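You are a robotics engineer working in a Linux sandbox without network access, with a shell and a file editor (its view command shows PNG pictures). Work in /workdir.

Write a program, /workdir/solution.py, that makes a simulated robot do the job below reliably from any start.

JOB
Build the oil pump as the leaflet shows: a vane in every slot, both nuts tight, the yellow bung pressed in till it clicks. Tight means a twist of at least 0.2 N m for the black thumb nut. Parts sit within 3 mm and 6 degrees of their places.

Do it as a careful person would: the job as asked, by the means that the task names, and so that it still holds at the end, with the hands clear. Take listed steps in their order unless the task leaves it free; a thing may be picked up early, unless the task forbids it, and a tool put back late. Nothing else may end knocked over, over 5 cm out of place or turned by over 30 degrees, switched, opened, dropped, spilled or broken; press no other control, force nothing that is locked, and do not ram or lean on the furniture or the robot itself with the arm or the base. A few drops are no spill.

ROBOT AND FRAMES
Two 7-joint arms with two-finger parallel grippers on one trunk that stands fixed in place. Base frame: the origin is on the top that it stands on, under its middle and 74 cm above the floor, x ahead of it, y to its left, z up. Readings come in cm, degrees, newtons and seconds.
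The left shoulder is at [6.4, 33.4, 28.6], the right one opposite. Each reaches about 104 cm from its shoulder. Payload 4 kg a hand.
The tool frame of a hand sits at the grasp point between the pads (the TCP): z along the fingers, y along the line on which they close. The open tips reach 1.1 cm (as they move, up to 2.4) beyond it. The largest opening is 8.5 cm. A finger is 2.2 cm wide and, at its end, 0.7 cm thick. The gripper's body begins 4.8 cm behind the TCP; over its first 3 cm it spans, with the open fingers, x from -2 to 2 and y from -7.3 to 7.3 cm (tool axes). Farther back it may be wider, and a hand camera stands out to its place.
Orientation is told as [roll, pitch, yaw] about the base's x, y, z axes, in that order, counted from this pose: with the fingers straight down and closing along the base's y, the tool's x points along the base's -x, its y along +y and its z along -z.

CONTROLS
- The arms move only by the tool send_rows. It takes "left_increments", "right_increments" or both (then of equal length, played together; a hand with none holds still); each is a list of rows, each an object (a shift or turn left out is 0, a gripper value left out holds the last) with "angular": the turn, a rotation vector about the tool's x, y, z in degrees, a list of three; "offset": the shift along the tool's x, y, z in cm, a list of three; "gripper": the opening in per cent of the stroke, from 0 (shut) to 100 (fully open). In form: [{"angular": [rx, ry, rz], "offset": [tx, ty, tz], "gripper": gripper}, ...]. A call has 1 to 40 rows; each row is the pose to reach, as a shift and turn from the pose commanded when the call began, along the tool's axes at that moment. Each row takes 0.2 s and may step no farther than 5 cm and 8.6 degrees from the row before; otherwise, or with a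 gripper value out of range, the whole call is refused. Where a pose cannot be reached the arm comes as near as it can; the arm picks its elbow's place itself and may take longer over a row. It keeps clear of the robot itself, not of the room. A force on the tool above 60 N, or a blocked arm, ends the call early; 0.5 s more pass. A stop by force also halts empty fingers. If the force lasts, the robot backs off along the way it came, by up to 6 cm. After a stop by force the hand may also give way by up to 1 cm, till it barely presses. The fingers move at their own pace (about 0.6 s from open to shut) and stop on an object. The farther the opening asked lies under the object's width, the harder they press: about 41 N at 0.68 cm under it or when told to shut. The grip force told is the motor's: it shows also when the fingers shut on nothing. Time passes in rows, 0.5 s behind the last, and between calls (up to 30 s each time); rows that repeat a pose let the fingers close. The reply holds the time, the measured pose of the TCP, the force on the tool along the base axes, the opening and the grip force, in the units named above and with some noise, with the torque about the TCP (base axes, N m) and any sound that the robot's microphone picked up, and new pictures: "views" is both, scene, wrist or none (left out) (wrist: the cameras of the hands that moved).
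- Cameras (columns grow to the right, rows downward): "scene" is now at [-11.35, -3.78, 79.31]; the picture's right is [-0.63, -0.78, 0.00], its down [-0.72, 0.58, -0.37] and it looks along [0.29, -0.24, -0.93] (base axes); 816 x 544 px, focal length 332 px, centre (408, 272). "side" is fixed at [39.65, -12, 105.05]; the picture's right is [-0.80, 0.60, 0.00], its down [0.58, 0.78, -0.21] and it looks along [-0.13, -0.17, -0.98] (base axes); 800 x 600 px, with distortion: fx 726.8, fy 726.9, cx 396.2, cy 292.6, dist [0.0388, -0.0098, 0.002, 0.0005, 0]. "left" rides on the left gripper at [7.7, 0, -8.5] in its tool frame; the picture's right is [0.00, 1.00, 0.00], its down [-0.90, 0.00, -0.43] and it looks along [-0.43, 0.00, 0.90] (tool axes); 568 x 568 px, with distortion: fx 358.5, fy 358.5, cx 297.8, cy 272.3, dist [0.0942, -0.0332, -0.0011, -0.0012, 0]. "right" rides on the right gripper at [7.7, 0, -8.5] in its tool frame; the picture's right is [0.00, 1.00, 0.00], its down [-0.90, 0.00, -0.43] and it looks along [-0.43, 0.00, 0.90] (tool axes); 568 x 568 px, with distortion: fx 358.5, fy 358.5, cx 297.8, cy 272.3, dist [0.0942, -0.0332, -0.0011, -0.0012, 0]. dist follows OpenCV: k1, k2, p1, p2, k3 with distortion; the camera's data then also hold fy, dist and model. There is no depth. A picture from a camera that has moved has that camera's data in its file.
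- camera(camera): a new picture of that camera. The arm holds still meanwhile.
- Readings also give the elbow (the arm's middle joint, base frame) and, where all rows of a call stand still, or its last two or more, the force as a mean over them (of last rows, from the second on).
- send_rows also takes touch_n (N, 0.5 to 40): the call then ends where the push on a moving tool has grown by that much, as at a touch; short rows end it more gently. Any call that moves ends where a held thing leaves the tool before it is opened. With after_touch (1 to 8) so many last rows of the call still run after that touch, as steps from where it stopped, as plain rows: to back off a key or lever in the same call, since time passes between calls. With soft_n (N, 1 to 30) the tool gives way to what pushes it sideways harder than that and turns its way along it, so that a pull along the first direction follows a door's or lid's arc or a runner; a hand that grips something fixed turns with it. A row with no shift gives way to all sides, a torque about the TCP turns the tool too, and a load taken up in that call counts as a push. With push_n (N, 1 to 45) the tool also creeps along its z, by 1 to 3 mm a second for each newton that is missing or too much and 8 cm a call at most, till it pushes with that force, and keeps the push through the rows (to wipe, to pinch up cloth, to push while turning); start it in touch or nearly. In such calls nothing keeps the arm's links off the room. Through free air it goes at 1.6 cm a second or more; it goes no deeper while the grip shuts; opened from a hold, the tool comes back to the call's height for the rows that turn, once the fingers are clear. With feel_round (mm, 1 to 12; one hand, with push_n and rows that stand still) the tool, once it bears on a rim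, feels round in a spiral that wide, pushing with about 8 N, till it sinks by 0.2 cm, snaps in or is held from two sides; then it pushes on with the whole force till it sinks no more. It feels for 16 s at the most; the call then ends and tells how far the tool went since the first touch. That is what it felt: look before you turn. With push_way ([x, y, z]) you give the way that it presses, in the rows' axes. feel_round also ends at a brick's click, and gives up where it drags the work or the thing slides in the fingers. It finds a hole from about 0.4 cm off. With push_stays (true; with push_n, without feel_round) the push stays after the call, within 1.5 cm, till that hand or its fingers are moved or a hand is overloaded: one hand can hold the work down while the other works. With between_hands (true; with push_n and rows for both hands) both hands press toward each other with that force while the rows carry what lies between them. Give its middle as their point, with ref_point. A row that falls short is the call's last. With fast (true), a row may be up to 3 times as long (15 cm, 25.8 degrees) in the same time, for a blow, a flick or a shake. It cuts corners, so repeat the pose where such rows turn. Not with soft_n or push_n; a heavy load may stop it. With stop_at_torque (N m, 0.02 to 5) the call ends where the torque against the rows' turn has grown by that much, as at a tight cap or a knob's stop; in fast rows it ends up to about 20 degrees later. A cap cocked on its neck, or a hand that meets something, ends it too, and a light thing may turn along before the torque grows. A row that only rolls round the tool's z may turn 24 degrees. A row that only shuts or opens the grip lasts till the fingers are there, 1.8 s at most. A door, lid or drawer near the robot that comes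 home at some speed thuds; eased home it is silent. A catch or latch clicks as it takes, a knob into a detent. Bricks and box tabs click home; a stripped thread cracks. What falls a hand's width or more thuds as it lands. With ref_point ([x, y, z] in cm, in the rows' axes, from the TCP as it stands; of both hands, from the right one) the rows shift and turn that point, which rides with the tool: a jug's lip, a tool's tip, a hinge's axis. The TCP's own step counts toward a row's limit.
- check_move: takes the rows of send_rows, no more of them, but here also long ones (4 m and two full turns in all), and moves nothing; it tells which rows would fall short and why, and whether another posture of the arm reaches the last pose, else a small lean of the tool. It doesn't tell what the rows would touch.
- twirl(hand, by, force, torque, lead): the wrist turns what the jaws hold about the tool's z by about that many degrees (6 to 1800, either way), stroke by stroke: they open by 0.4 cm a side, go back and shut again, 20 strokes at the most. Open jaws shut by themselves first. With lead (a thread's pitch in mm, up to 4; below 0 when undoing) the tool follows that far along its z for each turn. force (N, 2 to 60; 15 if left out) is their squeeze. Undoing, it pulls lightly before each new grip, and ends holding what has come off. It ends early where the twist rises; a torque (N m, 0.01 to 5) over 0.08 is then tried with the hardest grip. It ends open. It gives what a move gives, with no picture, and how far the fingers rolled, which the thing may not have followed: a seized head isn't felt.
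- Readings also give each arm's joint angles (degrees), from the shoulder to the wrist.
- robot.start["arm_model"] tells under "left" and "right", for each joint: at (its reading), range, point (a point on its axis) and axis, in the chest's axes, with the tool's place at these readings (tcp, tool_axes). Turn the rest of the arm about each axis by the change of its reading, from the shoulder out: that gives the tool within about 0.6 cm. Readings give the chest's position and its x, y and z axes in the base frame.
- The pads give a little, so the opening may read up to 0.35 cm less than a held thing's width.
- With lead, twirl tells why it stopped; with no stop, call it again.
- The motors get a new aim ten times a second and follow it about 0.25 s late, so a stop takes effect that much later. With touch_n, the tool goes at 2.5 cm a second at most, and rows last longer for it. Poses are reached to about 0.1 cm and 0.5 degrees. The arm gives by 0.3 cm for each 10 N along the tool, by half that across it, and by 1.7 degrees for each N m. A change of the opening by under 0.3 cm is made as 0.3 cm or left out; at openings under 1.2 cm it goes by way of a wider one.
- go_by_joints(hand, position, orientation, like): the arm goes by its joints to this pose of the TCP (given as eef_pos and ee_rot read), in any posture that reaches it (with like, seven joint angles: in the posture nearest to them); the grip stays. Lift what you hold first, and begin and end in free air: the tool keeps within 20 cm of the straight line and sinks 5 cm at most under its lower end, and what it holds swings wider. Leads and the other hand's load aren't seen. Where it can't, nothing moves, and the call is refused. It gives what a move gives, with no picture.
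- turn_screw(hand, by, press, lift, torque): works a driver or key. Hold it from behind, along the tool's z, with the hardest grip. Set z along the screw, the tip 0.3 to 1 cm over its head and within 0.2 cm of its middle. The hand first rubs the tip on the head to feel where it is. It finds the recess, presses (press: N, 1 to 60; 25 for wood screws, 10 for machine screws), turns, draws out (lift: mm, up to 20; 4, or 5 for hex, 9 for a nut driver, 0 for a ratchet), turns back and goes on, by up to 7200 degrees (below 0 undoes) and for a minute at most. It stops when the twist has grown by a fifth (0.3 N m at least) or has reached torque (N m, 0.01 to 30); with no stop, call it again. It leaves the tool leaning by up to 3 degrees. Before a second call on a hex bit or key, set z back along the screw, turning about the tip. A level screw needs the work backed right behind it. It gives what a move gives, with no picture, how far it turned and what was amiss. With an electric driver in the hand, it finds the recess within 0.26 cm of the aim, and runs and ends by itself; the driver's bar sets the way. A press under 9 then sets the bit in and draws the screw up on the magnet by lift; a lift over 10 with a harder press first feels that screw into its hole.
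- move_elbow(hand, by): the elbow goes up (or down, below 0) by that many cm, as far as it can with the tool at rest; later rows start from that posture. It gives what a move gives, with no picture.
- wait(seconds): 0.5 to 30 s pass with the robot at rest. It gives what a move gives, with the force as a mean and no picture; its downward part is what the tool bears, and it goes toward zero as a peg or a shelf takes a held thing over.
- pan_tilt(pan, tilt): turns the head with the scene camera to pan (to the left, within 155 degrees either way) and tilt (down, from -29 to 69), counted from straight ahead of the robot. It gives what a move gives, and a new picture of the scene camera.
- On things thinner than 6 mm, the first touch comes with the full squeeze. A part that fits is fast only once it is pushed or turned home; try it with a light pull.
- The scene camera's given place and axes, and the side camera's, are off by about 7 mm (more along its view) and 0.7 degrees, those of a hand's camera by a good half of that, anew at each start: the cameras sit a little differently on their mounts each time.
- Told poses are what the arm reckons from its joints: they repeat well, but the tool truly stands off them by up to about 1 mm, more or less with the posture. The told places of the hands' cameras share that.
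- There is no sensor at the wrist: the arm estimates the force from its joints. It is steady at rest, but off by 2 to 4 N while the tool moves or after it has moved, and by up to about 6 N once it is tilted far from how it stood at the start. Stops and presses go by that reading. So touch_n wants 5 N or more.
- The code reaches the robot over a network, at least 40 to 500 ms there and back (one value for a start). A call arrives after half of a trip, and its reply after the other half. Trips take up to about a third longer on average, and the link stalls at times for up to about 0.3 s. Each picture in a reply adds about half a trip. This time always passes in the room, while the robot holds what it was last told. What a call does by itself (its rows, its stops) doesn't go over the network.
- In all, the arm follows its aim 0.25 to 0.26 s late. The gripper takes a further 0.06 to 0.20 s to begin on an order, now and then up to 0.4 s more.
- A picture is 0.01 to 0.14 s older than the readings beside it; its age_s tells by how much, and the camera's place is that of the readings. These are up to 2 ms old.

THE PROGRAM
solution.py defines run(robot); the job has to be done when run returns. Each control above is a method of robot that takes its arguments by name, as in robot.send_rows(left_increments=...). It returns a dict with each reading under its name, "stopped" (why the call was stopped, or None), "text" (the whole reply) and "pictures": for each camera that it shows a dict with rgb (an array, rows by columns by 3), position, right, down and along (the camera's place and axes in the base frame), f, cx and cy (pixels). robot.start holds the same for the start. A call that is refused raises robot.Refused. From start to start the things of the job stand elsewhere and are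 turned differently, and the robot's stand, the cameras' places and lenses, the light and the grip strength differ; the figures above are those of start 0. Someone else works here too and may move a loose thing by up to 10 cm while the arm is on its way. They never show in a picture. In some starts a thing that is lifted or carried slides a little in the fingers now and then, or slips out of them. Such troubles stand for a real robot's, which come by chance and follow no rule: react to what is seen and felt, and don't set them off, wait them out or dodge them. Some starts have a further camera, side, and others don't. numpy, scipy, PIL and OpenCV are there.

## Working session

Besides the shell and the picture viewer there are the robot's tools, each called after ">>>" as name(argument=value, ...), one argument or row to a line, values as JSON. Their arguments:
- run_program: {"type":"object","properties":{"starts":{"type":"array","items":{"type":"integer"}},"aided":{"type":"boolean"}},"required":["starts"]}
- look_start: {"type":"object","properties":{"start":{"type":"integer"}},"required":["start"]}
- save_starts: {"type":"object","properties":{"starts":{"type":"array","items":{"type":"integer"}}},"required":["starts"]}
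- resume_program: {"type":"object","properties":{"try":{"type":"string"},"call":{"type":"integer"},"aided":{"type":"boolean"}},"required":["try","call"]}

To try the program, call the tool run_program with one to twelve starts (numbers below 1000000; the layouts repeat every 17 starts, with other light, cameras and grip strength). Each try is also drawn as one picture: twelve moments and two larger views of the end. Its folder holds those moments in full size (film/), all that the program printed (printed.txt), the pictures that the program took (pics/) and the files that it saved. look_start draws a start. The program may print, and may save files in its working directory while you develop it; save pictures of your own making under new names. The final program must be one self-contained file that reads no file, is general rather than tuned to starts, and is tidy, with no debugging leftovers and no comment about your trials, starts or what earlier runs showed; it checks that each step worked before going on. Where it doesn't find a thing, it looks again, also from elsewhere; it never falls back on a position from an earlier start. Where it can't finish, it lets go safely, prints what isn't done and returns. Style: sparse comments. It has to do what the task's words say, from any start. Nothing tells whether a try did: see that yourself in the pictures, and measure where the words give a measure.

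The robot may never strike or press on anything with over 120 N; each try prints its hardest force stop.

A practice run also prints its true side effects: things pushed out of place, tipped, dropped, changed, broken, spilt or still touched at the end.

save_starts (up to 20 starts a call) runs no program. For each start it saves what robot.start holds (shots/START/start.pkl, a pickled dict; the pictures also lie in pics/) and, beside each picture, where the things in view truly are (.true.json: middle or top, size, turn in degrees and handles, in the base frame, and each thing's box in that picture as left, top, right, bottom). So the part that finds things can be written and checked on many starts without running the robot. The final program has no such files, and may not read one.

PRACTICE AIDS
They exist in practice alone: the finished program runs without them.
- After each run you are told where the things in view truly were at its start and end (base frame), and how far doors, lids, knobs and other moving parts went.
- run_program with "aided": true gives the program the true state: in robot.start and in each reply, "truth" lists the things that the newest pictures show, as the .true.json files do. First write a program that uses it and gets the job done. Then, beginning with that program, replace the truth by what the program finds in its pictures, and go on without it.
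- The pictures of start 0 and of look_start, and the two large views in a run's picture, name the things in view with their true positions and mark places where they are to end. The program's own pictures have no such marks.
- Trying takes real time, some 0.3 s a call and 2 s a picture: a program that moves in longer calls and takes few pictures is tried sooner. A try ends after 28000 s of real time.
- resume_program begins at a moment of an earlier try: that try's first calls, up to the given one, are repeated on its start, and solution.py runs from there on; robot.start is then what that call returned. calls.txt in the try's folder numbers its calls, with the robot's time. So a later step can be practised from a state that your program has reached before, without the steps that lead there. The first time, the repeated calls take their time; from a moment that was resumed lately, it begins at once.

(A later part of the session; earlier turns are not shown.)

```bash
cd /workdir; cat src/i_job.py
```

```text
TOUCH = 12.
PLATE, ROTOR = 0.6, 2.4
NUT_START, NUT_SEAT, BOSS_TOP, BUNG_SEAT = 8.18, 7.62, 8.1, 7.2
ORDER = ['plate', 'rotor', 'ring', *['vane'] * 6, 'plate', 'cover', 'nut', 'nut', 'bung']


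class Job(Bench):
    begun = None

    def seat(self, z, top, fall, floor, across=0., spin=0., sweep=0., on=None, give=0.3):
        """A seat at a height over the body's foot, where things stand up to the height top."""
        base = self.body.T if on is None else flat(*on.T[:2, 3], self.cell.level, yaw_of(on.T))
        T = base @ flat(0, 0, z, spin) @ flat(across, 0)
        return Seat(T, max(STUD_TOP, top) + 1.3 - z, top - z, fall, floor + self.cell.level + 0.2, sweep, on, give)

    def seats(self, kind):
        """The free seats for the next part."""
        done = {t.kind: t for t in self.fitted}
        low, high = DECK + PLATE, DECK + PLATE + ROTOR
        if kind == 'plate':
            z = high if done else DECK
            return [self.seat(z, STUD_TOP, 1.6 - 0.6 * bool(done), z)]
        if kind == 'rotor':
            return [self.seat(low, SHAFT_TOP, 1.2, low)]
        if kind == 'ring':
            return [self.seat(low, STUD_TOP, 1.6, low)]
        if kind == 'cover':
            return [self.seat(high + PLATE, STUD_TOP, 0.8, high + PLATE)]
        if kind == 'bung':
            return [self.seat(BUNG_SEAT + 0.2, BOSS_TOP, 0, BOSS_TOP + 0.2, on=done['cover'], give=0.5)]
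        if kind == 'vane':
            seats = [self.seat(low, high, 1.6, high, SLOT, a, on=done['rotor']) for a in range(0, 360, 60)]
        else:
            seats = [self.seat(NUT_START - 0.15, STUD_TOP, 0, BOSS_TOP, STUD, a, 80, give=0.45) for a in (0, 180)]
        return [s for s in seats if all(np.linalg.norm((t.T - s.T)[:2, 3]) > 0.7 for t in self.fitted if t.kind == kind)]

    def stops(self, part, rests, fall=0.25):
        """Places on the bench where the part may be put down, turned in one of these ways."""
        level = self.cell.level
        return [Seat(flat(*spot[:2], 0, yaw) @ resting(part.kind, R, level), LIFT, 0, fall, level + 0.02)
                for spot in self.free_spots(part) for R in rests for yaw in range(0, 360, 30)]

    def plan(self, part, seats):
        """A carry to one of the seats or, where no grip suits both ends, to a better place on the bench."""
        way = self.planner.carry(part, seats)
        if way:
            return way
        stops = self.stops(part, [np.eye(3)])
        for _ in range(8):
            way = stops and self.planner.carry(part, stops)
            if not way:
                break
            if self.planner.carry(part, seats, way.put.part, 400):
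                return way
            stops.remove(way.put.seat)
        stops = self.stops(part, FALLEN[part.kind])
        way = stops and self.planner.carry(part, stops)
        if not way:
            raise Trouble(f'no way to grip the {part.kind}')
        return way

    def fetch(self, part, seats):
        """Takes the part; gives the way to its seat."""
        arm = self.arm
        for _ in range(4):
            way = self.plan(part, seats)
            wide = max([w for w in (6.5, 5., 3.5) if arm.hand_room(way.hover, w) > 0.8] + [way.opening])
            if arm.opening > wide + 0.5 and arm.hand_room(way.hover, arm.opening) < 1.2 or arm.opening < wide - 0.5:
                arm.fingers(wide)
            arm.travel(way.q)
            before = part.T
            if not self.confirm(part, arm.look()):
                raise Lost(part, "isn't where it was")
            change = part.T @ inv(before)
            if gap(part.T, before)[0] < 0.5 and gap(part.T, before)[1] < 4:
                break
        tool, path = change @ way.tool, change @ way.path
        arm.move(path[0], opening=way.opening)
        arm.fingers(way.opening)
        stopped = arm.play(np.vstack([arm.line(path[2], 0.45), between(path[2], tool, np.arange(1, 5) / 4)]), touch_n=TOUCH)
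        if stopped and gap(arm.T, tool)[0] > 0.25:
            arm.move(path[0])
            self.planner.shunned.append(way.tool)
            raise Trouble(f'the fingers met something beside the {part.kind}')
        arm.fingers(0)
        if not -0.5 < arm.opening - way.width < 0.25 or arm.opening < 0.12:
            arm.fingers(way.opening)
            arm.move(path[0])
            raise Trouble(f'the fingers missed the {part.kind}')
        arm.held, arm.width, arm.hold = part, way.width, self.squared(inv(arm.T) @ change @ way.part, way.grip)
        arm.play(np.vstack([arm.line(path[2], 0.35), path[1::-1]]))
        return way

    @staticmethod
    def squared(hold, grip):
        """The pads centre a part and turn it flat against themselves."""
        ideal = inv(grip)
        angle = turn_of(hold[:3, :3] @ ideal[:3, :3].T)[1]
        return pose(hold[:3, 3] * (1, 0, 1), about(1, angle) @ ideal[:3, :3])

    def measure_hold(self, view):
        """Measures how the part lies between the pads, even after a slide; a wide one shows their middle."""
        arm, part, others = self.arm, self.arm.held, self.others()
        axes, expected = view.tool[:3, :3], part.T
        wide = part.kind in ('plate', 'ring')
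        roll = 0.4 if wide or part.kind == 'cover' else 1
        freedom = (0.1, 0.05, 0.1, 0.05, 0.4, 0.05) if part.kind == 'vane' else (0.25, 0.1, 0.25, roll, 3, roll)
        refine([Trace(view, part, others)], {part: freedom}, (4, 2.5, 1.5), axes)
        part.score, kept = agreement([Trace(view, part, others)]), part.T
        x, z, angle = pairs(*[np.arange(-0.9, 0.91, 0.075)] * 2, np.arange(-9, 10, 3))
        frame = pose(apply(expected, part.shape.centre), axes)
        part.T = expected
        lock_on([Trace(view, part, others)], part, frame @ pose(np.c_[x, 0 * x, z], about(1, angle)) @ inv(frame))
        refine([Trace(view, part, others)], {part: (0.4, *freedom[1:2], 0.4, freedom[3], 6, freedom[5])}, (4, 2.5, 1.5), axes)
        slid = agreement([Trace(view, part, others)])
        if slid > part.score + 0.12 and part.kind != 'vane':
            part.score = slid
        else:
            part.T = kept
        arm.hold = inv(view.tool) @ part.T
        if wide and part.score > 0.5:
            aside = np.clip(apply(arm.hold, part.shape.centre)[1], -0.15, 0.15)
            arm.lens.error[0] -= aside
            arm.hold[1, 3] -= aside
            part.T = view.tool @ arm.hold

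    def lower(self, goal, way):
        """Slides the held part down onto its seat; tells how far above the planned depth it stopped."""
        arm, seat = self.arm, way.seat
        tool = goal @ inv(arm.hold)
        arm.settle(shifted(tool, (seat.entry + 0.25) * UP))
        heights = [*np.arange(seat.entry + 0.15, seat.entry - 0.6, -0.1), *np.arange(seat.entry - 0.7, way.drop, -0.2)]
        short = np.inf
        for _ in range(4):
            left = [h for h in heights if way.drop + 0.02 < h < arm.goal[2, 3] - tool[2, 3]] + [way.drop]
            stopped = arm.play(pose(np.outer(left, UP)) @ tool, touch_n=TOUCH)
            before, short = short, arm.T[2, 3] - tool[2, 3] - way.drop
            if not stopped or short < seat.give or short > before - 0.15:
                break
        return short

    def release(self, way):
        arm = self.arm
        part, arm.held = arm.held, None
        arm.fingers(slack_opening(arm.width))
        up = way.hover[2, 3] - arm.T[2, 3]
        arm.play([shifted(arm.goal, h * UP) for h in (0.3, 0.7, *np.linspace(1.3, max(up, 1.5), int(up) + 1))])
        return part

    def bring(self, way):
        """Carries the held part over its seat and lowers it."""
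        arm, seat = self.arm, way.seat
        arm.travel(way.q)
        if not seat.entry:
            self.measure_hold(arm.look())
            self.lower(way.part, way)
            return
        for _ in range(4):
            arm.move(shifted(way.part @ inv(arm.hold), (seat.entry + 0.7) * UP), 0.5, touch_n=20.)
            view = arm.look()
            self.measure_hold(view)
            arm.register(view, [self.body] + self.fitted, self.others())
            if seat.on:
                before = seat.on.T
                fit_on_bench([view], seat.on, self.others(), (2.5, 1.5), (0.05, 0.05, 0.005, 0.01, 0.01, 3))
                way.part = seat.on.T @ inv(before) @ way.part
            if self.lower(way.part, way) < seat.give:
                return
        raise Trouble(f"the {arm.held.kind} doesn't slide into place")

    def fit(self, kind):
        """Brings a part of this kind to a free seat; gives the way, with the part still in the hand."""
        seats = self.seats(kind)
        part = (self.loose(kind) or [None])[0] or self.search(kind)
        for _ in range(4):
            way = self.fetch(part, seats).put
            self.bring(way)
            if way.seat in seats:
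                return way
            self.release(way).T = way.part
        raise Trouble(f'the {kind} could not be brought into a good grip')

    def set_down(self):
        """Puts the held part on a bare place of the bench."""
        arm = self.arm
        for fall in (0.25, 1.5):
            for rests in ([np.eye(3)], FALLEN[arm.held.kind]):
                stops = self.stops(arm.held, rests, fall)
                way = stops and self.planner.deliver(arm.held, stops, inv(arm.hold), arm.width)
                if way:
                    self.bring(way)
                    self.release(way).T = way.part
                    return
        raise Trouble(f'no place to put the {arm.held.kind} down')

    def shows(self, part, view):
        """Whether a view shows the part on the pump; if so, its place is measured."""
        self.arm.register(view, [self.body] + [t for t in self.fitted if t is not part], self.others())
        if part.kind == 'vane':
            return self.slot_filled(part, view)
        lock_on([Trace(view, part, self.others())], part, pose(np.outer(np.arange(-0.3, 1.01, 0.05), UP)))
        spin = 2 if PERIOD.get(part.kind, 1) else 0.01
        part.score = fit_on_bench([view], part, self.others(), (2.5, 1.5), (0.06, 0.06, 0.3, 0.5, 0.5, spin))
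        return part.score > 0.3 and tinted(part.kind, colour([view], part, self.others()))

    def sight(self, part):
        """Looks at a part on the pump from where the hand is, and from elsewhere if that doesn't show it."""
        place, view = part.T, self.arm.look()
        if self.shows(part, view):
            return
        self.retreat()
        for view in self.close_views(part.centre, 17, 2):
            part.T = place
            if self.shows(part, view):
                return
        part.T = place
        raise Lost(part, "isn't on its seat")

    def slot_filled(self, vane, view):
        """An empty slot shows the bronze plate below."""
        top = apply(vane.T, [(x, 0, 2.45) for x in (-0.3, -0.15, 0, 0.15, 0.3)])
        seen = shades([view], top, [self.body])
        return np.mean([tinted('vane', rgb) for rgb in seen] or [1]) > 0.7

    def press(self, part, point, depth, force):
        """Presses on a point of a part with the shut fingers."""
        arm = self.arm
        way = self.planner.poke(point, part)
        arm.travel(way.q)
        arm.register(arm.look(), [self.body] + [t for t in self.fitted if t is not part], self.others())
        arm.fingers(0)
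        arm.move(shifted(way.tool, 0.5 * UP), 1.)
        arm.move(shifted(way.tool, -(depth + 0.03 * force) * UP), 0.1, touch_n=force)
        arm.move(shifted(way.tool, LIFT * UP), 0.7)
        arm.fingers(5)

    def stack(self, kind):
        way = self.fit(kind)
        part = self.release(way)
        part.T = way.part
        self.arm.fingers(max(self.arm.opening, 5))
        self.sight(part)
        self.fitted.append(part)

    def start_nut(self):
        """Sets a nut on a stud and turns it till a light pull shows that the thread has it."""
        arm = self.arm
        way = self.fit('nut')
        pressed, axis = arm.goal, way.part[:3, 3]
        arm.play([swung(pressed, axis, -a) for a in np.linspace(0, way.seat.sweep, 14)[1:]])
        before = arm.T
        arm.move(shifted(arm.goal, (before[2, 3] - arm.goal[2, 3] + 0.3) * UP), 0.15)
        if arm.T[2, 3] - before[2, 3] > 0.17:
            raise Trouble("the nut didn't take the thread")
        arm.move(before, 0.15)
        nut = self.release(way)
        nut.T = flat(*axis[:2], self.cell.level + NUT_START)
        return nut

    def tighten(self, nut):
        """Turns the nut in strokes till it sinks no more and the pads slip on it in their hardest grip."""
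        arm, width = self.arm, FACES['nut'][0].width
        seat = flat(*nut.T[:2, 3], self.cell.level + NUT_SEAT)
        way = self.planner.strokes(nut, shifted(seat, 0.1 * UP))
        arm.fingers(width + 1.4)
        arm.travel(way.q)
        self.sight(nut)
        tool = shifted(way.tool, (nut.T - seat)[:3, 3] * (1, 1, 0))
        if gap(arm.T, way.hover)[0] > 1:
            raise Trouble('the nut is hard to see')
        if arm.move(tool, 0.5, touch_n=TOUCH):
            self.planner.shunned.append(way.tool)
            raise Trouble('the fingers met something beside the nut')
        turns = [swung(tool, nut.T[:3, 3], -a) for a in np.linspace(0, way.sweep, int(way.sweep / 8) + 2)]
        heights = []
        for _ in range(10):
            arm.fingers(width + 1.4)
            if not self.shows(nut, arm.look()):
                raise Trouble('the nut is hard to see')
            heights.append(nut.T[2, 3] - seat[2, 3])
            if len(heights) > 2 and heights[-3] - heights[-1] < 0.16 > heights[-1] - 0.1:
                arm.move(shifted(tool, LIFT * UP), 0.7)
                return
            for _ in range(round(450 / way.sweep)):
                stopped = arm.play(turns, 0) or arm.play(turns[::-1], width + 0.8)
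                if stopped:
                    raise Trouble(f'the hand was stopped at the nut: {stopped}')
        raise Trouble("the nut doesn't run down")

    def set_bung(self):
        """Sets the bung in its hole and pushes it on while the pads keep it straight."""
        way = self.fit('bung')
        self.arm.move(shifted(self.arm.goal, -0.9 * UP), 0.1, touch_n=22.)
        bung = self.release(way)
        bung.T = way.part
        self.arm.fingers(5)
        return bung

    def press_home(self, bung):
        for force in (30., 40., 40., None):
            self.sight(bung)
            height = bung.T[2, 3] - self.cell.level - BUNG_SEAT
            if height < (0.5 if self.cell.clicks else 0.2):
                return
            if force:
                self.cell.clicks = 0
                self.press(bung, apply(bung.T, [0, 0, 2]), height, force)
        raise Trouble("the bung doesn't click home")

    def survey(self):
        self.find_pump()
        self.take_stock()
        self.study_pump()

    def add(self, kind):
        if kind in ('nut', 'bung'):
            start, finish = (self.start_nut, self.tighten) if kind == 'nut' else (self.set_bung, self.press_home)
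            self.begun = self.begun or start()
            finish(self.begun)
            self.fitted.append(self.begun)
            self.begun = None
        else:
            self.stack(kind)

    def retreat(self):
        """Lifts the hand, with what it holds, till it is in free air."""
        arm = self.arm
        if not arm.held and arm.read('finger_force') > 3 and arm.opening > 0.2:
            arm.fingers(slack_opening(arm.opening))
        for _ in range(8):
            if arm.room(arm.q) > 1:
                return
            arm.move(shifted(arm.goal, UP), 0.5, touch_n=20.)

    def recover(self, trouble):
        self.retreat()
        if isinstance(trouble, Lost):
            self.cell.things.remove(trouble.part)
            self.begun = None
            self.search(trouble.part.kind, trouble.part.centre)
        elif self.arm.held:
            self.set_down()

    def assemble(self):
        trouble, failures = None, 0
        while len(self.fitted) < len(ORDER):
            try:
                if trouble:
                    self.recover(trouble)
                self.add(ORDER[len(self.fitted)])
                trouble, failures = None, 0
            except Trouble as new:
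                trouble, failures = new, failures + 1
                if failures > 7:
                    raise
        self.retreat()


def run(robot):
    job = Job(robot)
    job.survey()
    job.assemble()
```

```bash
cd /workdir; cat src/g_plan.py
```

```text
class Face:
    """Two opposite faces that the pads may take, across the y axis of a frame in the part.

    A crude one only serves to move the part on the bench; under a ledged one there is no room for the pads.
    """

    def __init__(self, width, half, low, high, cost=0., spin=0., frame=np.eye(4), crude=False, ledged=False):
        self.width, self.half, self.low, self.high, self.cost = width, half, low, high, cost
        self.frame, self.crude, self.ledged = frame @ flat(0, 0, 0, spin), crude, ledged
        self.grips = functools.cache(self.grips)

    def grips(self, lean):
        """Tool poses in the part's frame at this lean, and what their weakness costs."""
        R = leaning(0, lean)
        u, h = pairs(np.linspace(-self.half, self.half, 15), np.linspace(self.low, self.high, 17))
        tu, th = pairs(np.arange(-2.1, 2.2, 0.1 if self.width == 1.06 else 0.3),
                       np.arange(self.low - 1.2, self.high + 1.3, min(0.15, (self.high - self.low) / 5)))
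        du, dh = u - tu[:, None], h - th[:, None]
        across, along = du * R[0, 0] + dh * R[2, 0], du * R[0, 2] + dh * R[2, 2]
        on = (abs(across) < 1.05) & (along < -0.03) & (along > -3)
        n = np.maximum(on.sum(1), 1)
        mu, mh = on @ u / n, on @ h / n
        spread = np.sqrt(np.maximum(on @ (u * u + h * h) / n - mu ** 2 - mh ** 2, 1e-6))
        good = (spread > (0.09 if self.ledged else 0.16)) & (abs(mu) < 1.5) & on.any(1)
        if self.ledged:
            good &= th - 1.1 * abs(R[2, 0]) > self.low + 0.03
        tips = np.c_[tu, 0 * tu, th][good]
        cost = self.cost + 0.7 / spread + 1.2 * mu ** 2 + 0.3 * (on * across).sum(1) ** 2 / n ** 2
        return self.frame @ pose(tips - tip_reach(self.width) * R[:, 2], R), cost[good]


def flange_faces(low, high):
    return [Face(5.4, 2.1, low, high)] + [Face(6.84, 0.3, low, high, 1, spin, crude=True) for spin in (-35.8, 35.8)]


def end_faces(length, half, high):
    return Face(length, half, -high, high, 2, frame=pose([0, 0, length / 2], about(0, 90)), crude=True)


FACES = {
    'plate': flange_faces(0, 0.6),
    'ring': flange_faces(0, 2.4),
    'cover': flange_faces(0.15, 1.15) + [Face(2.78, 0.1, 1.32, 1.7, 0, a, crude=True, ledged=True) for a in range(0, 180, 15)],
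    'rotor': [Face(4., 0.3, 0, 2.4, spin=30), Face(3.96, 0.1, 0, 2.4, 0.5), end_faces(2.4, 1.5, 1.5)],
    'vane': [Face(0.5, 0.53, 0, 2.3), Face(1.06, 0.25, 0, 2.3, spin=90, crude=True), end_faces(2.3, 0.53, 0.25)],
    'nut': [Face(2.58, 0.1, 0.5, 1.5), end_faces(1.5, 0.6, 0.6)],
    'bung': [Face(2., 0.1, 1, 2), end_faces(2., 0.3, 0.3)],
}
LIFT = 3.5


def likenesses(kind, T):
    """The poses in which the part looks the same."""
    turns = pose(R=about(2, np.arange(0, 360, PERIOD.get(kind, 180) or 15)))
    if tilt_of(T) > 30 and kind not in ('cover', 'nut', 'bung'):
        turns = np.vstack([turns, turns @ pose([0, 0, SHAPES[kind].high[2]], about(1, 180))])
    return T @ turns


def pad_floor(T, width):
    """The height of the pads' lowest corner."""
    corners = [(x, y * (width / 2 + 0.65), tip_reach(width)) for x in (-1.1, 1.1) for y in (-1, 1)]
    return apply(T, corners)[..., 2].min(-1)


def slack_opening(width):
    return max(width + 0.7, 1.3)


def slant_cost(T):
    """Steep hands are best, and the camera sees most from the upper side."""
    lean = np.degrees(np.arccos(np.clip(-T[..., 2, 2], -1, 1)))
    under = np.degrees(np.arcsin(np.clip(-T[..., 2, 0], 0, 1)))
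    return np.where((lean < 66) & (abs(T[..., 2, 1]) < 0.4), 0.6 * (lean / 40) ** 2 + (under / 35) ** 2, np.inf)


def cramp_cost(room):
    return 3 * max(0, 0.55 - room)


class Seat:
    """Where a part is to go. Above that, it hovers at rise, first meets something at entry, and may slide
    down by itself from fall; the pads stay above floor."""

    def __init__(self, T, rise, entry=0., fall=0., floor=0., sweep=0., on=None, give=0.3):
        self.T, self.rise, self.entry, self.fall, self.floor, self.sweep = T, rise, entry, fall, floor, sweep
        self.on, self.give = on, give

    def path(self, tool, drop=0.):
        """Tool poses from the hover down to the seat, and on through the first turn of a nut."""
        down = pose(np.outer(np.linspace(self.rise, drop, 4), UP)) @ tool[..., None, :, :]
        turns = [swung(down[..., -1:, :, :], self.T[:3, 3], -a) for a in np.arange(self.sweep, 0, -25)[::-1]]
        return np.concatenate([down] + turns, -3)


class Way:
    """One end of a carry: the tool pose at the part, the hover pose with its posture, and the cost."""

    def __init__(self, cost, part, tool, hover, q, **more):
        self.cost, self.part, self.tool, self.hover, self.q = cost, part, tool, hover, q
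        vars(self).update(more)


class Planner:
    def __init__(self, arm):
        self.arm, self.shunned = arm, []

    def reach_cost(self, paths):
        cost = slant_cost(paths[:, -1])
        steep = np.isfinite(cost)
        if steep.any():
            cost[steep] += self.arm.postures(paths[steep], 0.)[1].min(-1)
        return cost

    def fresh(self, tool):
        return not any(np.linalg.norm(tool[:3, 3] - T[:3, 3]) < 2 and gap(tool, T)[1] < 12 for T in self.shunned)

    def take(self, part, source, grip, width):
        """The way in to a part and out with it, or None."""
        tool, room = source @ grip, self.arm.hand_room
        shut = room(tool, width, [part], 0.6)
        if shut < 0.15 or not self.fresh(tool):
            return None
        for out in (UP, unit(UP - tool[:3, 2]), -tool[:3, 2]):
            path = np.array([shifted(tool, UP + s * out) for s in (LIFT - 1, (LIFT - 1) / 2, 0)] + [tool])
            for extra in (1.4, 0.9, 0.55):
                least = shut
                for T in path[::-1]:
                    least = min(least, room(T, width + extra, [part], 0.6)) if least >= 0.15 else least
                if least >= min(shut, 0.25 if extra > 0.6 else 0.15):
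                    found = self.arm.posture(path)
                    if found is None:
                        return None
                    cost = found[1] + slant_cost(tool) + cramp_cost(least) + (1.4 - extra) + (out is not UP) * 0.5
                    return Way(cost, source, tool, path[0], found[0][0], opening=width + extra, path=path)
        return None

    def put(self, part, seat, goal, grip, width):
        """The way down to a seat and out again with open fingers, or None."""
        tool = goal @ grip

        def room(T):
            least = self.arm.hand_room(T, slack_opening(width), [part], 0.6)
            return least if least < 0.15 else min(least, self.arm.hand_room(T, width, [part], 0.6))

        lowest = max(0., seat.floor - pad_floor(tool, width))
        if lowest > seat.fall or not self.fresh(tool) or room(shifted(tool, seat.fall * UP)) < 0.15:
            return None
        for drop in [*np.arange(lowest, seat.fall, 0.15), seat.fall]:
            least = room(shifted(tool, drop * UP))
            if least >= 0.15:
                break
        path = seat.path(tool, drop)
        found = self.arm.posture(path)
        if found is None:
            return None
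        for T in [*path, shifted(tool, (drop + 0.7) * UP)]:
            least = min(least, room(T))
            if least < 0.15:
                return None
        cost = found[1] + slant_cost(tool) + 0.5 * cramp_cost(least) + 1.2 * drop
        return Way(cost, goal, tool, path[0], found[0][0], seat=seat, drop=drop)

    @staticmethod
    def cheapest(costs, attempt, limit=np.inf):
        best = None
        for i in np.argsort(costs):
            if costs[i] >= (best.cost - 0.3 if best else limit):
                break
            way = attempt(i)
            if way and way.cost < (best.cost if best else limit):
                best = way
        return best

    @staticmethod
    def goals(kind, seats):
        return [(seat, T) for seat in seats for T in (likenesses(kind, seat.T) if seat.entry else [seat.T])]

    def deliver(self, part, seats, grip, width):
        """The best seat for a part that is in the hand."""
        goals = self.goals(part.kind, seats)
        costs = self.reach_cost(np.array([seat.path(T @ grip) for seat, T in goals]))
        return self.cheapest(costs, lambda i: self.put(part, *goals[i], grip, width))

    def options(self, part, sources, goals):
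        """The grips that the arm may bring to both ends of a carry, with a lower bound of the cost, best first."""
        options, on_pump = [], goals[0][0].entry > 0
        for face, lean in itertools.product(FACES[part.kind], range(-180, 180, 5)):
            if face.crude and on_pump:
                continue
            G, costs = face.grips(lean)
            if not len(G) or not np.isfinite(slant_cost(sources @ G[0])).any():
                continue
            usual = G[costs.argmin()]
            at_goal = self.reach_cost(np.array([seat.path(T @ usual) for seat, T in goals]))
            if not np.isfinite(at_goal).any():
                continue
            at_source = self.reach_cost(np.stack([shifted(sources @ usual, LIFT * UP), sources @ usual], 1))
            seat, goal = goals[at_goal.argmin()]
            drop = np.maximum(seat.floor - pad_floor(goal @ G, face.width), 0)
            above = pad_floor(sources[at_source.argmin()] @ G, face.width) - self.arm.cell.level
            bound = costs + 1.2 * drop + 3 * np.maximum(0.55 - above - GRAZE, 0) + at_source.min() + at_goal.min()
            options += [(bound[i], costs[i], G[i], face.width, at_source, at_goal)
                        for i in np.flatnonzero((above > 0.16 - GRAZE) & (drop <= seat.fall) & np.isfinite(bound))]
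        return sorted(options, key=lambda option: option[0])

    def carry(self, part, seats, source=None, tries=1500):
        """The best grip that suits both the part's place and one of the seats, with the ways at both ends."""
        sources, goals = likenesses(part.kind, part.T if source is None else source), self.goals(part.kind, seats)
        best = None
        for n, (bound, cost, grip, width, at_source, at_goal) in enumerate(self.options(part, sources, goals)[:tries]):
            limit = best.cost if best else np.inf
            if bound > limit - 0.3 - n / 200:
                break
            take = self.cheapest(at_source, lambda i: self.take(part, sources[i], grip, width), limit - cost - at_goal.min())
            put = take and self.cheapest(at_goal, lambda i: self.put(part, *goals[i], grip, width), limit - cost - take.cost)
            if put:
                best = take
                vars(best).update(cost=cost + take.cost + put.cost, grip=grip, width=width, put=put)
        return best

    def strokes(self, nut, seated):
        """The way to a nut from which the hand can turn it clockwise in long, easy strokes."""
        arm, face = self.arm, FACES['nut'][0]
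        width, steps, best = face.width, 15, None
        spins = pose(R=about(2, -10. * np.arange(36)))
        runs = (np.arange(36)[:, None] + np.arange(steps + 1)) % 36
        for lean in range(-60, 61, 5):
            G, costs = face.grips(lean)
            costs = np.where(pad_floor(G, width) > 0.4, costs, np.inf)
            tools = seated @ spins @ G[costs.argmin()]
            q = arm.chain.solve(tools, SWIVELS[:, None])
            with np.errstate(invalid='ignore'):
                good = (arm.chain.slack(q) > 5) & (q[..., 5] > 18)
                good[good] = arm.link_room(q[good]) > 0.5 if good.any() else True
                for i in np.flatnonzero(good.any(0)):
                    good[:, i] &= self.fresh(tools[i]) and all(
                        arm.hand_room(tools[i], w, [nut], 0.4) > 0.25 for w in (width, width + 0.8))
                smooth = abs(np.diff(q[:, runs], axis=2)).max(-1) < 25
            length = np.cumprod(good[:, runs[:, 1:]] & smooth, axis=2).sum(2) * good
            cost = 40 / np.maximum(length, 0.01) + (SWIVELS[:, None] / 70) ** 2 + slant_cost(tools) + 0.3 * costs.min()
            for k, i in zip(*np.unravel_index(np.argsort(cost, axis=None)[:6], cost.shape)):
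                if length[k, i] < 4 or best and cost[k, i] > best.cost:
                    break
                path = arm.chain.follow(q[k, i], tools[runs[i, 1:length[k, i] + 1]])
                n = np.cumprod((arm.chain.slack(path) > 3) & (arm.link_room(path) > 0.3)).sum()
                hover = shifted(tools[i], LIFT * UP)
                above = arm.chain.solve(hover, SWIVELS[k])
                total = cost[k, i] + 40 / max(n, 0.01) - 40 / length[k, i]
                if (n >= 4 and arm.chain.slack(above) > 3 and arm.link_room(above) > 0.3
                        and arm.hand_room(hover, width + 1.4) > 0.3 and (not best or total < best.cost)):
                    best = Way(total, seated, tools[i], hover, above, sweep=10. * n)
        if not best:
            raise Trouble('no room to turn the nut')
        return best

    def poke(self, point, part):
        """The way to a point on a part, to press it down with the shut fingers' lowest edge."""
        toward, lean = pairs(np.arange(0, 360, 15), [a for a in range(-60, 61, 5) if a])
        R = leaning(toward, lean)
        edge = np.c_[-1.1 * np.sign(lean), 0 * lean, 0 * lean + tip_reach(0)]
        tools = pose(point - (R @ edge[..., None])[..., 0], R)
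        paths = np.stack([shifted(tools, h * UP) for h in (LIFT, -1, 0)], 1)

        def attempt(i):
            found = self.fresh(tools[i]) and self.arm.posture(paths[i], self.arm.q)
            if found and all(self.arm.hand_room(T, 0, [part], 0.6) > 0.2 for T in paths[i, ::2]):
                return Way(found[1] + slant_cost(tools[i]), part.T, tools[i], paths[i, 0], found[0][0])
            return None

        way = self.cheapest(self.reach_cost(paths), attempt)
        if not way:
            raise Trouble(f'no room to press the {part.kind}')
        return way

    def vantage(self, target, distance, taken=(), slants=(-35, -15, 0, 20, 35)):
        """A posture from which the camera sees a point, unlike the views already taken."""
        arm = self.arm
        toward, slant, far = pairs(np.arange(0, 360, 15), slants, (1, 1.25))
        R = leaning(toward, slant + 21)
        eyes = target + (distance * far)[:, None] * (about(2, toward) @ about(1, slant) @ UP)
        tools = pose(eyes - R @ MOUNT[:3, 3], R)
        q, costs = arm.postures(tools[:, None], 6.)
        costs = (costs + np.nan_to_num(abs(q[:, :, 0] - arm.q).max(-1)) / 90).min(1) + 4 * (far - 1)
        for view in taken:
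            like = unit(eyes - target) @ unit(view.T[:3, 3] - target)
            costs += 5 * np.exp((like - 1) / 0.12) + np.maximum(R[:, :, 1] @ view.tool[:3, 1], 0)
        for i in np.argsort(costs)[:np.isfinite(costs).sum()]:
            sight = np.linspace(eyes[i], target, 12)[:-1]
            if (min(line_distance(sight, a, b).min() - r for a, b, r in arm.column() + arm.posts()) > 0
                    and not hidden(eyes[i], target[None], arm.cell.all('leaflet')).any()
                    and self.fresh(tools[i]) and arm.hand_room(tools[i], 8.5) > 2):
                found = arm.posture(tools[i][None], arm.q)
                if found:
                    return found[0][0]
        raise Trouble('no place to look from')
```

```bash
cd /workdir; cat src/e_arm.py src/f_find.py
```

```text
STROKE = 8.55
ROOMY = 3.
GRAZE = 0.15
SWIVELS = np.arange(-90, 91, 10.)
HEAD_POST = [((0, 0, 0), (0, 0, 3), 6.3), ((4.2, 0, 9), (-9, 0, 9), 4.9), ((0, 0, 9), (-13, 0, 75), 3.6),
             ((-12, 0, 76), (-12, 0, 84), 12.)]


class Cell:
    """The robot, its latest readings, and what is known to stand on the bench."""

    def __init__(self, robot):
        self.robot, self.now = robot, robot.start
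        self.things, self.level, self.clicks = [], 0., 0
        self.arms = [Arm(self, side) for side in ('left', 'right')]

    def all(self, kind):
        return [t for t in self.things if t.kind == kind]


class Arm:
    def __init__(self, cell, side):
        self.cell, self.side, self.lens = cell, side, Lens()
        self.chain = Chain(cell.now['arm_model'][side], cell.now['chest position'])
        self.foot = self.chain.shoulder * (1, 1, 0)
        self.held, self.hold, self.width = None, None, 0.
        self.bias, self.aim = np.eye(4), self.reckoned
        self._posts = None

    @property
    def reckoned(self):
        R = Rotation.from_euler('xyz', self.read('ee_rot'), degrees=True).as_matrix()
        return pose(self.read('eef_pos'), R @ DOWN)

    @property
    def T(self):
        """The tool's pose, with what the last picture showed of the arm's own error."""
        return self.bias @ self.reckoned

    @property
    def goal(self):
        """The pose last commanded, from which rows count."""
        return self.bias @ self.aim

    @property
    def q(self):
        return self.read('joint angles')

    @property
    def opening(self):
        return float(self.read('opening'))

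    def read(self, name):
        return np.array(self.cell.now[f'{self.side}_{name}'], float)

    def column(self):
        return [(self.foot, self.foot + 20 * UP, 5.9), (self.foot + 22 * UP, self.foot + 29 * UP, 7.2)]

    def posts(self):
        """The rest of the robot as capsules, with the margin that the robot itself keeps."""
        if self._posts is None:
            other, = [arm for arm in self.cell.arms if arm is not self]
            joints = [T[:3, 3] for T in other.chain.frames(other.q)]
            links = [(a, b, r) for a, b, r in zip(joints, joints[1:], (8., 8., 11.))]
            self._posts = [(np.array(a, float), np.array(b, float), r) for a, b, r in HEAD_POST + other.column() + links]
        return self._posts

    def hand_room(self, T, opening, skip=(), enough=ROOMY):
        """How far the hand stays from the bench, the things and the robot."""
        hand = Hand.at(opening)
        cloud = apply(T, hand.cloud)
        least = min(enough, cloud[:, 2].min() - self.cell.level + GRAZE)
        middle = apply(T, [0, 0, -11])
        for a, b, r in self.column() + self.posts():
            if least > 0 and line_distance(middle, a, b) < r + 15 + least:
                least = min(least, line_distance(cloud, a, b).min() - r)
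        things = [t for t in self.cell.things if t not in skip and t is not self.held]
        if things and least > 0:
            back = inv(T)
            apart = box_distance(hand.poses, hand.half, apply(back, [t.centre for t in things]))
            for thing, distances in zip(things, apart.T):
                near = distances < thing.shape.radius + least
                if least > 0 and near.any():
                    least = thing.distance(cloud, least)
                    points = apply(back @ thing.T, thing.shape.cloud)
                    least = min(least, box_distance(hand.poses[near], hand.half[near], points).min())
        return least

    def link_room(self, q):
        """How far the links stay from tall things and the robot, for any number of postures."""
        shoulder, elbow, wrist, tool = self.chain.frames(q)
        s, e, w = (T[..., None, :3, 3] for T in (shoulder, elbow, wrist))
        share = np.linspace(0, 1, 7)[:, None]
        lower = np.concatenate([e + share * (w - e), w + 8 * tool[..., None, :3, 2]], -2)
        points = np.concatenate([s + share[1:] * (e - s), lower], -2)
        room = [line_distance(points, a, b).min(-1) - r - 5.2 for a, b, r in self.posts()]
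        room += [line_distance(lower, a, b).min(-1) - r - 4.6 for a, b, r in self.column()]
        room.append(points[..., 2].min(-1) - 14)
        hand = apply(tool, [(0, 0, -20), (0, 0, -12), (0, 0, -4), (6.5, -3, -15), (6.5, 3, -15), (7, 0, -10)])
        room.append((line_distance(hand, s, e) - (4.5, 4.5, 6, 2.5, 2.5, 2.5)).min(-1) - 6)
        for thing in self.cell.all('leaflet'):
            room.append(thing.shape.solids[0].distance(apply(inv(thing.T), points)).min(-1) - 6.5)
        return np.min(room, axis=0)

    def postures(self, poses, slack=3.):
        """Joint paths through these poses, one for each elbow place, and what each costs (inf if it won't do)."""
        q = self.chain.solve(np.asarray(poses)[..., None, :, :, :], SWIVELS[:, None])
        free = np.minimum(q - self.chain.low, self.chain.high - q).min(-2)
        steady = abs(np.diff(q, axis=-2)).max((-1, -2), initial=0) < 45
        with np.errstate(invalid='ignore'):
            fit = (free.min(-1) > slack) & steady & (q[..., 5].min(-1) > 12) & (q[..., 3].min(-1) > 15)
        tight = np.maximum(1 - free / (15, 15, 15, 9, 15, 12, 20), 0) ** 2
        return q, np.where(fit, tight.sum(-1) * 3 + (SWIVELS / 70) ** 2, np.inf)

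    def posture(self, poses, near=None):
        """The best joint path through these poses and its cost, or None."""
        q, cost = self.postures(poses)
        if near is not None:
            cost = cost + np.nan_to_num(abs(q[:, 0] - near).max(-1)) / 200
        for i in np.argsort(cost)[:np.isfinite(cost).sum()]:
            if self.link_room(q[i]).min() > 0.3:
                return q[i], cost[i]
        return None

    def room(self, q, enough=ROOMY):
        """How far hand and load stay from everything in this posture."""
        T = self.chain.tool(q)
        least = self.hand_room(T, self.opening, enough=enough)
        if self.held:
            load = Thing('load', T @ self.hold, self.held.shape)
            cloud = apply(load.T, load.shape.corners)
            least = min([least, cloud[:, 2].min() - self.cell.level]
                        + [line_distance(cloud, a, b).min() - r + 1 for a, b, r in self.column() + self.posts()]
                        + [load.clearance(t, enough) for t in self.cell.things if t is not self.held])
        return least

    def clear(self, a, b, margins):
        """Whether the straight way between two postures is free; the margin grows away from its ends."""
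        tools = self.chain.tool(np.linspace(a, b, 9))
        length = np.linalg.norm(np.diff(tools[:, :3, 3], axis=0), axis=1).sum() + abs(b - a).max() / 8
        share = np.linspace(0, 1, int(length / 1.5) + 3)[1:-1]
        path = a + share[:, None] * (b - a)
        need = np.minimum(np.minimum(margins[0] + 0.1 * length * share, margins[1] + 0.1 * length * (1 - share)), 2.2)
        if self.link_room(path).min() < min(0, *self.link_room(np.array([a, b]))):
            return False
        order = np.argsort(np.arange(len(share)) * 0.618 % 1)
        return all(self.room(path[i], need[i] + 0.01) >= need[i] for i in order)

    def route(self, goal):
        """Postures that lead to the goal through free air."""
        start = self.q
        ends = [min(0.6 * self.room(q), self.room(q)) - 0.05 for q in (start, goal)]
        if self.clear(start, goal, ends):
            return [goal]
        rng = np.random.default_rng(0)

        def stops(q):
            T = self.chain.tool(q)
            out = unit((T[:3, 3] - self.foot) * (1, 1, 0))
            for up, away in sorted(itertools.product((3, 7, 12, 20, 30), (0, 5, 11, -8)), key=lambda p: p[0] + abs(p[1])):
                yield self.chain.solve(shifted(T, up * UP + away * out), q[2])
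            for spread in np.linspace(8, 45, 60):
                yield q + rng.normal(0, spread, 7) + (goal + start - 2 * q) * rng.uniform(0, 0.5)

        reached = [[(start, ends[0])], [(goal, ends[1])]]
        for pair in zip(stops(start), stops(goal)):
            for side, q in enumerate(pair):
                if self.chain.slack(q) < 3 or self.link_room(q) < 0.5 or self.room(q) < 2.2:
                    continue
                root, margin = reached[side][0]
                if self.clear(root, q, (margin, 2)):
                    reached[side].append((q, 2))
                    for other, margin in reached[1 - side][:1] + reached[1 - side][1:][-3:]:
                        if self.clear(q, other, (2, margin)):
                            return [v for v in ((q, other), (other, q))[side] if v is not start and v is not goal] + [goal]
        raise Trouble('no free way for the arm')

    def call(self, control, aims=None, **arguments):
        """Runs a control that is to lead the tool through these poses."""
        try:
            self.cell.now = getattr(self.cell.robot, control)(**arguments)
        except self.cell.robot.Refused as refusal:
            raise Refusal(f'the robot refused a move: {refusal}') from None
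        self.cell.clicks += bool(re.search('heard.*(snap|click)', self.cell.now['text']))
        for arm in self.cell.arms:
            if arm is not self:
                arm._posts = None
        if aims is None:
            self.aim = self.reckoned
        elif self.cell.now['stopped'] or gap(aims[-1], self.reckoned)[0] > 0.6:
            passed = np.vstack([between(a, b, np.arange(11) / 10) for a, b in zip([self.aim, *aims], aims)])
            nearest = passed[np.linalg.norm(passed - self.reckoned, axis=(1, 2)).argmin()]
            self.aim = nearest if gap(nearest, self.reckoned)[0] < 0.25 else self.reckoned
        else:
            self.aim = aims[-1]
        if self.held:
            self.held.T = self.T @ self.hold
            if self.opening < 0.6 * self.width - 0.1 or 'left the' in (self.cell.now['stopped'] or ''):
                part, self.held = self.held, None
                raise Lost(part, 'slipped out of the fingers')
        return self.cell.now['stopped']

    def travel(self, goal):
        self.bias = np.eye(4)
        for stop in self.route(goal):
            start = self.q
            for legs in range(1, 9):
                path = self.chain.tool(np.linspace(start, stop, 8 * legs + 1))[:, :3, 3]
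                pieces = [path[8 * i:8 * i + 9] for i in range(legs)]
                if all(line_distance(p, p[0], p[-1] + 1e-6).max() < 9 and p[:, 2].min() > min(p[0, 2], p[-1, 2]) - 3
                       for p in pieces):
                    break
            for q in np.linspace(start, stop, legs + 1)[1:]:
                self.leg(q)

    def leg(self, q, splits=2):
        """Goes straight to a posture; if the robot refuses that, in shorter legs, and lastly in rows."""
        T = self.chain.tool(q)
        angles = Rotation.from_matrix(T[:3, :3] @ DOWN).as_euler('xyz', degrees=True)
        try:
            stopped = self.call('go_by_joints', [T], hand=self.side, position=T[:3, 3].tolist(),
                                orientation=angles.tolist(), like=q.tolist())
        except Refusal:
            if splits:
                self.leg((self.q + q) / 2, splits - 1)
                return self.leg(q, splits - 1)
            stopped = self.play(self.chain.tool(np.linspace(self.q, q, int(abs(q - self.q).sum() / 4) + 2)[1:]))
        if stopped or gap(self.T, T)[0] > 1.5:
            raise Trouble(f'the arm was stopped on its way: {stopped}')

    def play(self, poses, opening=None, **options):
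        """Runs through the poses, one for each row; tells why it stopped early, if it did."""
        poses = np.asarray(poses)
        grips = [{} if w is None else {'gripper': float(np.clip(100 * w / STROKE, 0, 100))}
                 for w in np.broadcast_to(opening, len(poses))]
        for i in range(0, len(poses), 40):
            some = poses[i:i + 40]
            options[f'{self.side}_increments'] = [
                dict(offset=M[:3, 3].tolist(), angular=turn_of(M[:3, :3]).tolist(), **grip)
                for M, grip in zip(inv(self.goal) @ some, grips[i:])]
            stopped = self.call('send_rows', None if 'push_n' in options else inv(self.bias) @ some, **options)
            if stopped:
                return stopped
        return None

    def line(self, T, step):
        distance, angle = gap(self.goal, T)
        n = int(np.ceil(max(distance / step, angle / 6, 1)))
        return between(self.goal, T, np.arange(1, n + 1) / n)

    def move(self, T, step=1.5, **options):
        return self.play(self.line(T, step), **options)

    def settle(self, T):
        """Goes to a pose in free air, and trims off any error beyond the joints' dead band."""
        for _ in range(3):
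            if self.move(T, 0.5, touch_n=20.):
                raise Trouble('the hand met something')
            distance, angle = gap(self.T, T)
            if distance < 0.075 and angle < 0.5:
                return
            self.aim = between(self.aim, self.reckoned, 0.7)
        if distance > 0.3:
            raise Trouble('the arm falls short of its aim')

    def fingers(self, opening):
        self.play([self.goal], opening)

    def look(self):
        picture = self.cell.robot.camera(camera=self.side)['pictures'][self.side]
        view = View(picture, self.lens, self.T, self.opening)
        view.told = self.bias @ view.told
        return view

    def register(self, view, things, others):
        """Corrects the arm's pose by where a view shows things whose places are known."""
        before = view.T
        refine([Trace(view, t, others) for t in things], {view: (0.08, 0.08, 0.08, 0.12, 0.12, 0.12)}, (4, 2.5, 1.5))
        change = view.T @ inv(before)
        self.bias, view.tool = change @ self.bias, change @ view.tool
        if self.held:
            self.held.T = self.T @ self.hold
PERIOD = {'rotor': 60, 'nut': 0, 'bung': 0}
VIEW_PLAY = (0.03, 0.03, 0.03, 0.04, 0.04, 0.04)


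def tinted(kind, rgb):
    """Whether a colour suits a kind of thing."""
    if rgb is None:
        return False
    r, g, b = rgb
    warmth = (r - b) / (max(rgb) + 10)
    if kind in ('body', 'cover'):
        return warmth < -0.06
    if kind == 'bung':
        return warmth > 0.3 and g > 0.72 * r and g - b > 2 * (r - g)
    if kind in ('plate', 'rack', 'block'):
        return warmth > 0.1 and r > 110
    if kind in ('nut', 'vane'):
        return abs(warmth) < 0.27 and max(rgb) < 150
    return abs(warmth) < 0.24


def brassiness(colours):
    r, g, b = colours.T
    return ((2 * g - r - b) / (r + 20)).sum() / (len(r) + 1)


class Chart:
    """The edges in some views, laid on a level plane; their directions are doubled angles."""

    def __init__(self, views, centre, reach, height, others=(), cell=0.18):
        n = 4 * int(reach / cell / 2 + 2)
        self.cell, self.corner = cell, np.array(centre[:2]) - n * cell / 2
        y, x = pairs(*[np.arange(1.5, n, 4) * cell] * 2)
        coarse = np.c_[np.c_[x, y] + self.corner, np.full(len(x), height)]
        total, self.cover = np.zeros((n, n), np.complex64), np.zeros((n, n), np.float32)
        for view in views:
            uv = cv2.resize(view.project(coarse).reshape(n // 4, n // 4, 2).astype(np.float32), (n, n))
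            free = cv2.remap(view.mask([*others, *view.hand()]), uv, None, cv2.INTER_NEAREST)
            free = cv2.erode(free, np.ones((3, 3), np.uint8))
            if free.any():
                image = cv2.GaussianBlur(view.sample(uv), (0, 0), 0.6)
                gx, gy, add = cv2.Sobel(image, -1, 1, 0), cv2.Sobel(image, -1, 0, 1), np.full((1, 3), 1 / 64)
                slope = cv2.transform(gx * gx - gy * gy, add) + 2j * cv2.transform(gx * gy, add)
                total += free * slope / (abs(slope) + 50)
                self.cover += free
        self.edges = total / np.maximum(self.cover, 1)

    def peaks(self, points, directions, lengths, yaws, count, apart):
        """The best places for a flat outline, as score, x, y and yaw."""
        half = int(np.linalg.norm(points, axis=1).max() / self.cell) + 2
        best, best_yaw = np.full(self.cover.shape, -1.), np.zeros(self.cover.shape)
        parts = np.ascontiguousarray(self.edges.real), np.ascontiguousarray(self.edges.imag)
        for yaw in yaws:
            kernel = np.zeros((2 * half + 1,) * 2, np.complex64)
            i, j = (spun(points, yaw) / self.cell + half).round().astype(int).T
            np.add.at(kernel, (j, i), -lengths * np.exp(2j * np.radians(directions + yaw)) / lengths.sum())
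            score = sum(cv2.filter2D(a, -1, np.ascontiguousarray(k), borderType=cv2.BORDER_CONSTANT)
                        for a, k in zip(parts, (kernel.real, kernel.imag)))
            best_yaw[score > best] = yaw
            best = np.maximum(best, score)
        j, i = np.nonzero((best == ndimage.maximum_filter(best, 2 * int(apart / self.cell) + 1)) & (best > 0.1))
        return [(best[b, a], *(self.corner + self.cell * np.array([a, b])), best_yaw[b, a])
                for b, a in sorted(zip(j, i), key=lambda p: -best[p])[:count]]


def outline(kind, rest):
    """The main edges that a resting thing shows from above, and their height."""
    thing, eye = Thing(kind, rest), rest[:3, 3] + 45 * UP
    e = facing_edges(thing, eye)
    e = e[~hidden(eye, apply(rest, e[:, :3]), [thing])]
    points, along = apply(rest, e[:, :3]), e[:, 3:6] @ rest[:3, :3].T
    lengths = e[:, 12] * np.linalg.norm(along[:, :2], axis=1)
    height = min(points[:, 2], key=lambda z: lengths @ abs(points[:, 2] - z))
    main = abs(points[:, 2] - height) < 0.75
    return points[main, :2], heading(along[main]), lengths[main], height


def traces_of(views, thing, others):
    views = [v for v in views if v.inside(v.project(thing.centre), -40)]
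    return [Trace(v, thing, others) for v in views]


def fit_on_bench(views, thing, others, reaches=(4, 2.5, 1.5), freedom=ON_TABLE):
    """Refines a thing's place, and tells how well it then suits the pictures."""
    refine(traces_of(views, thing, others), {thing: freedom}, reaches)
    return agreement(traces_of(views, thing, others))


def sightings(views, kind, rest, centre, reach, others, count=6):
    """Things of one kind that rest in this way near a place, the surest first."""
    points, directions, lengths, height = outline(kind, rest)
    radius = np.linalg.norm(points, axis=1).max()
    period = PERIOD.get(kind, 180) if abs(rest[2, 2]) > 0.9 else 360
    yaws = np.arange(0, period or 1, min(15, 28 / radius))
    chart = Chart(views, centre, reach + radius, height, others, float(np.clip(radius / 16, 0.13, 0.3)))
    found = []
    for _, x, y, yaw in chart.peaks(points, directions, lengths, yaws, count, min(radius, 2)):
        thing = Thing(kind, flat(x, y, 0, yaw) @ rest)
        thing.score = fit_on_bench(views, thing, others)
        if thing.score > 0.36 and tinted(kind, colour(views, thing, others)):
            found.append(thing)
    return sorted(found, key=lambda t: -t.score)


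def calibrate(views, body, others, reach, level_spread):
    """Fits the pump's body in each view alone, then finds the one body and lens error that suit them all."""
    traces = []
    for view in views:
        copy = Thing('body', body.T)
        trace = Trace(view, copy, others)
        if trace.edges[:, 12].sum() > 35:
            lock_on([trace], copy, slides(copy.centre, reach, reach / 8, (-2, 0, 2)))
            refine([Trace(view, copy, others)], {copy: (1, 1, 1, 1, 1, 3)}, (6, 4, 2.5, 1.5))
            trace = Trace(view, copy, others)
            if agreement([trace]) > 0.35:
                trace.thing = body
                traces.append(trace)
    if len(traces) < 2:
        return 0.
    views = [t.view for t in traces]
    freedom = {body: (3, 3, level_spread, 0.02, 0.02, 10), views[0].lens: (0.5, 0.5, 0.8, 0.5, 0.5, 0.5)}
    refine(traces, freedom, (0, 0))
    traces = [Trace(v, body, others) for v in views]
    refine(traces, {**freedom, **{v: VIEW_PLAY for v in views}}, (4, 2.5, 1.5))
    return agreement(traces)


def find_body(views, others):
    found = [t for v in views for t in sightings([v], 'body', np.eye(4), v.T[:3, 3], 30, others, 2)]
    if not found:
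        return None
    return max(found, key=lambda t: sum(o.score for o in found if np.linalg.norm(o.centre - t.centre) < 2.5) + t.score)


def find_leaflets(views, centre, others):
    """Leaflets that stand near a place, found by their lower edge, white margin and print."""
    chart = Chart(views, centre, 62, 0., others, 0.36)
    x = np.arange(-21, 21, 0.3)
    found = []
    for _, px, py, yaw in chart.peaks(np.c_[x, 0 * x], 0 * x, 1 + 0 * x, np.arange(0, 180, 1.5), 30, 3):
        for side in (0, 180):
            thing = Thing('leaflet', flat(px, py, 0, yaw + side) @ pose([0, 9.65, 0]))
            traces = [Trace(v, thing, others) for v in views]
            along, turns = pairs(np.arange(-12, 12, 0.3), (-1, 0, 1))
            lock_on(traces, thing, thing.T @ pose(np.c_[along, 0 * along, 0 * along], about(2, turns)) @ inv(thing.T))
            traces = [Trace(v, thing, others) for v in views]
            refine(traces, {thing: ON_TABLE}, (8, 4, 2.5))
            margin, face = (shades(views, apply(thing.T, SHAPES[k].spots), [thing, *others]) for k in ('leaflet', 'print'))
            if len(margin) > 15 and len(face) > 40:
                white = np.mean(margin.min(1) > 0.74 * margin.max(1))
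                blue = np.mean(face[:, 2] > 1.1 * face[:, 0])
                thing.score = agreement(traces) * white * min(1, blue / 0.06)
                found.append(thing)
    kept = []
    for thing in sorted(found, key=lambda t: -t.score):
        if thing.score > 0.25 and all(np.linalg.norm(thing.centre - k.centre) > 30 for k in kept):
            kept.append(thing)
    return kept
```

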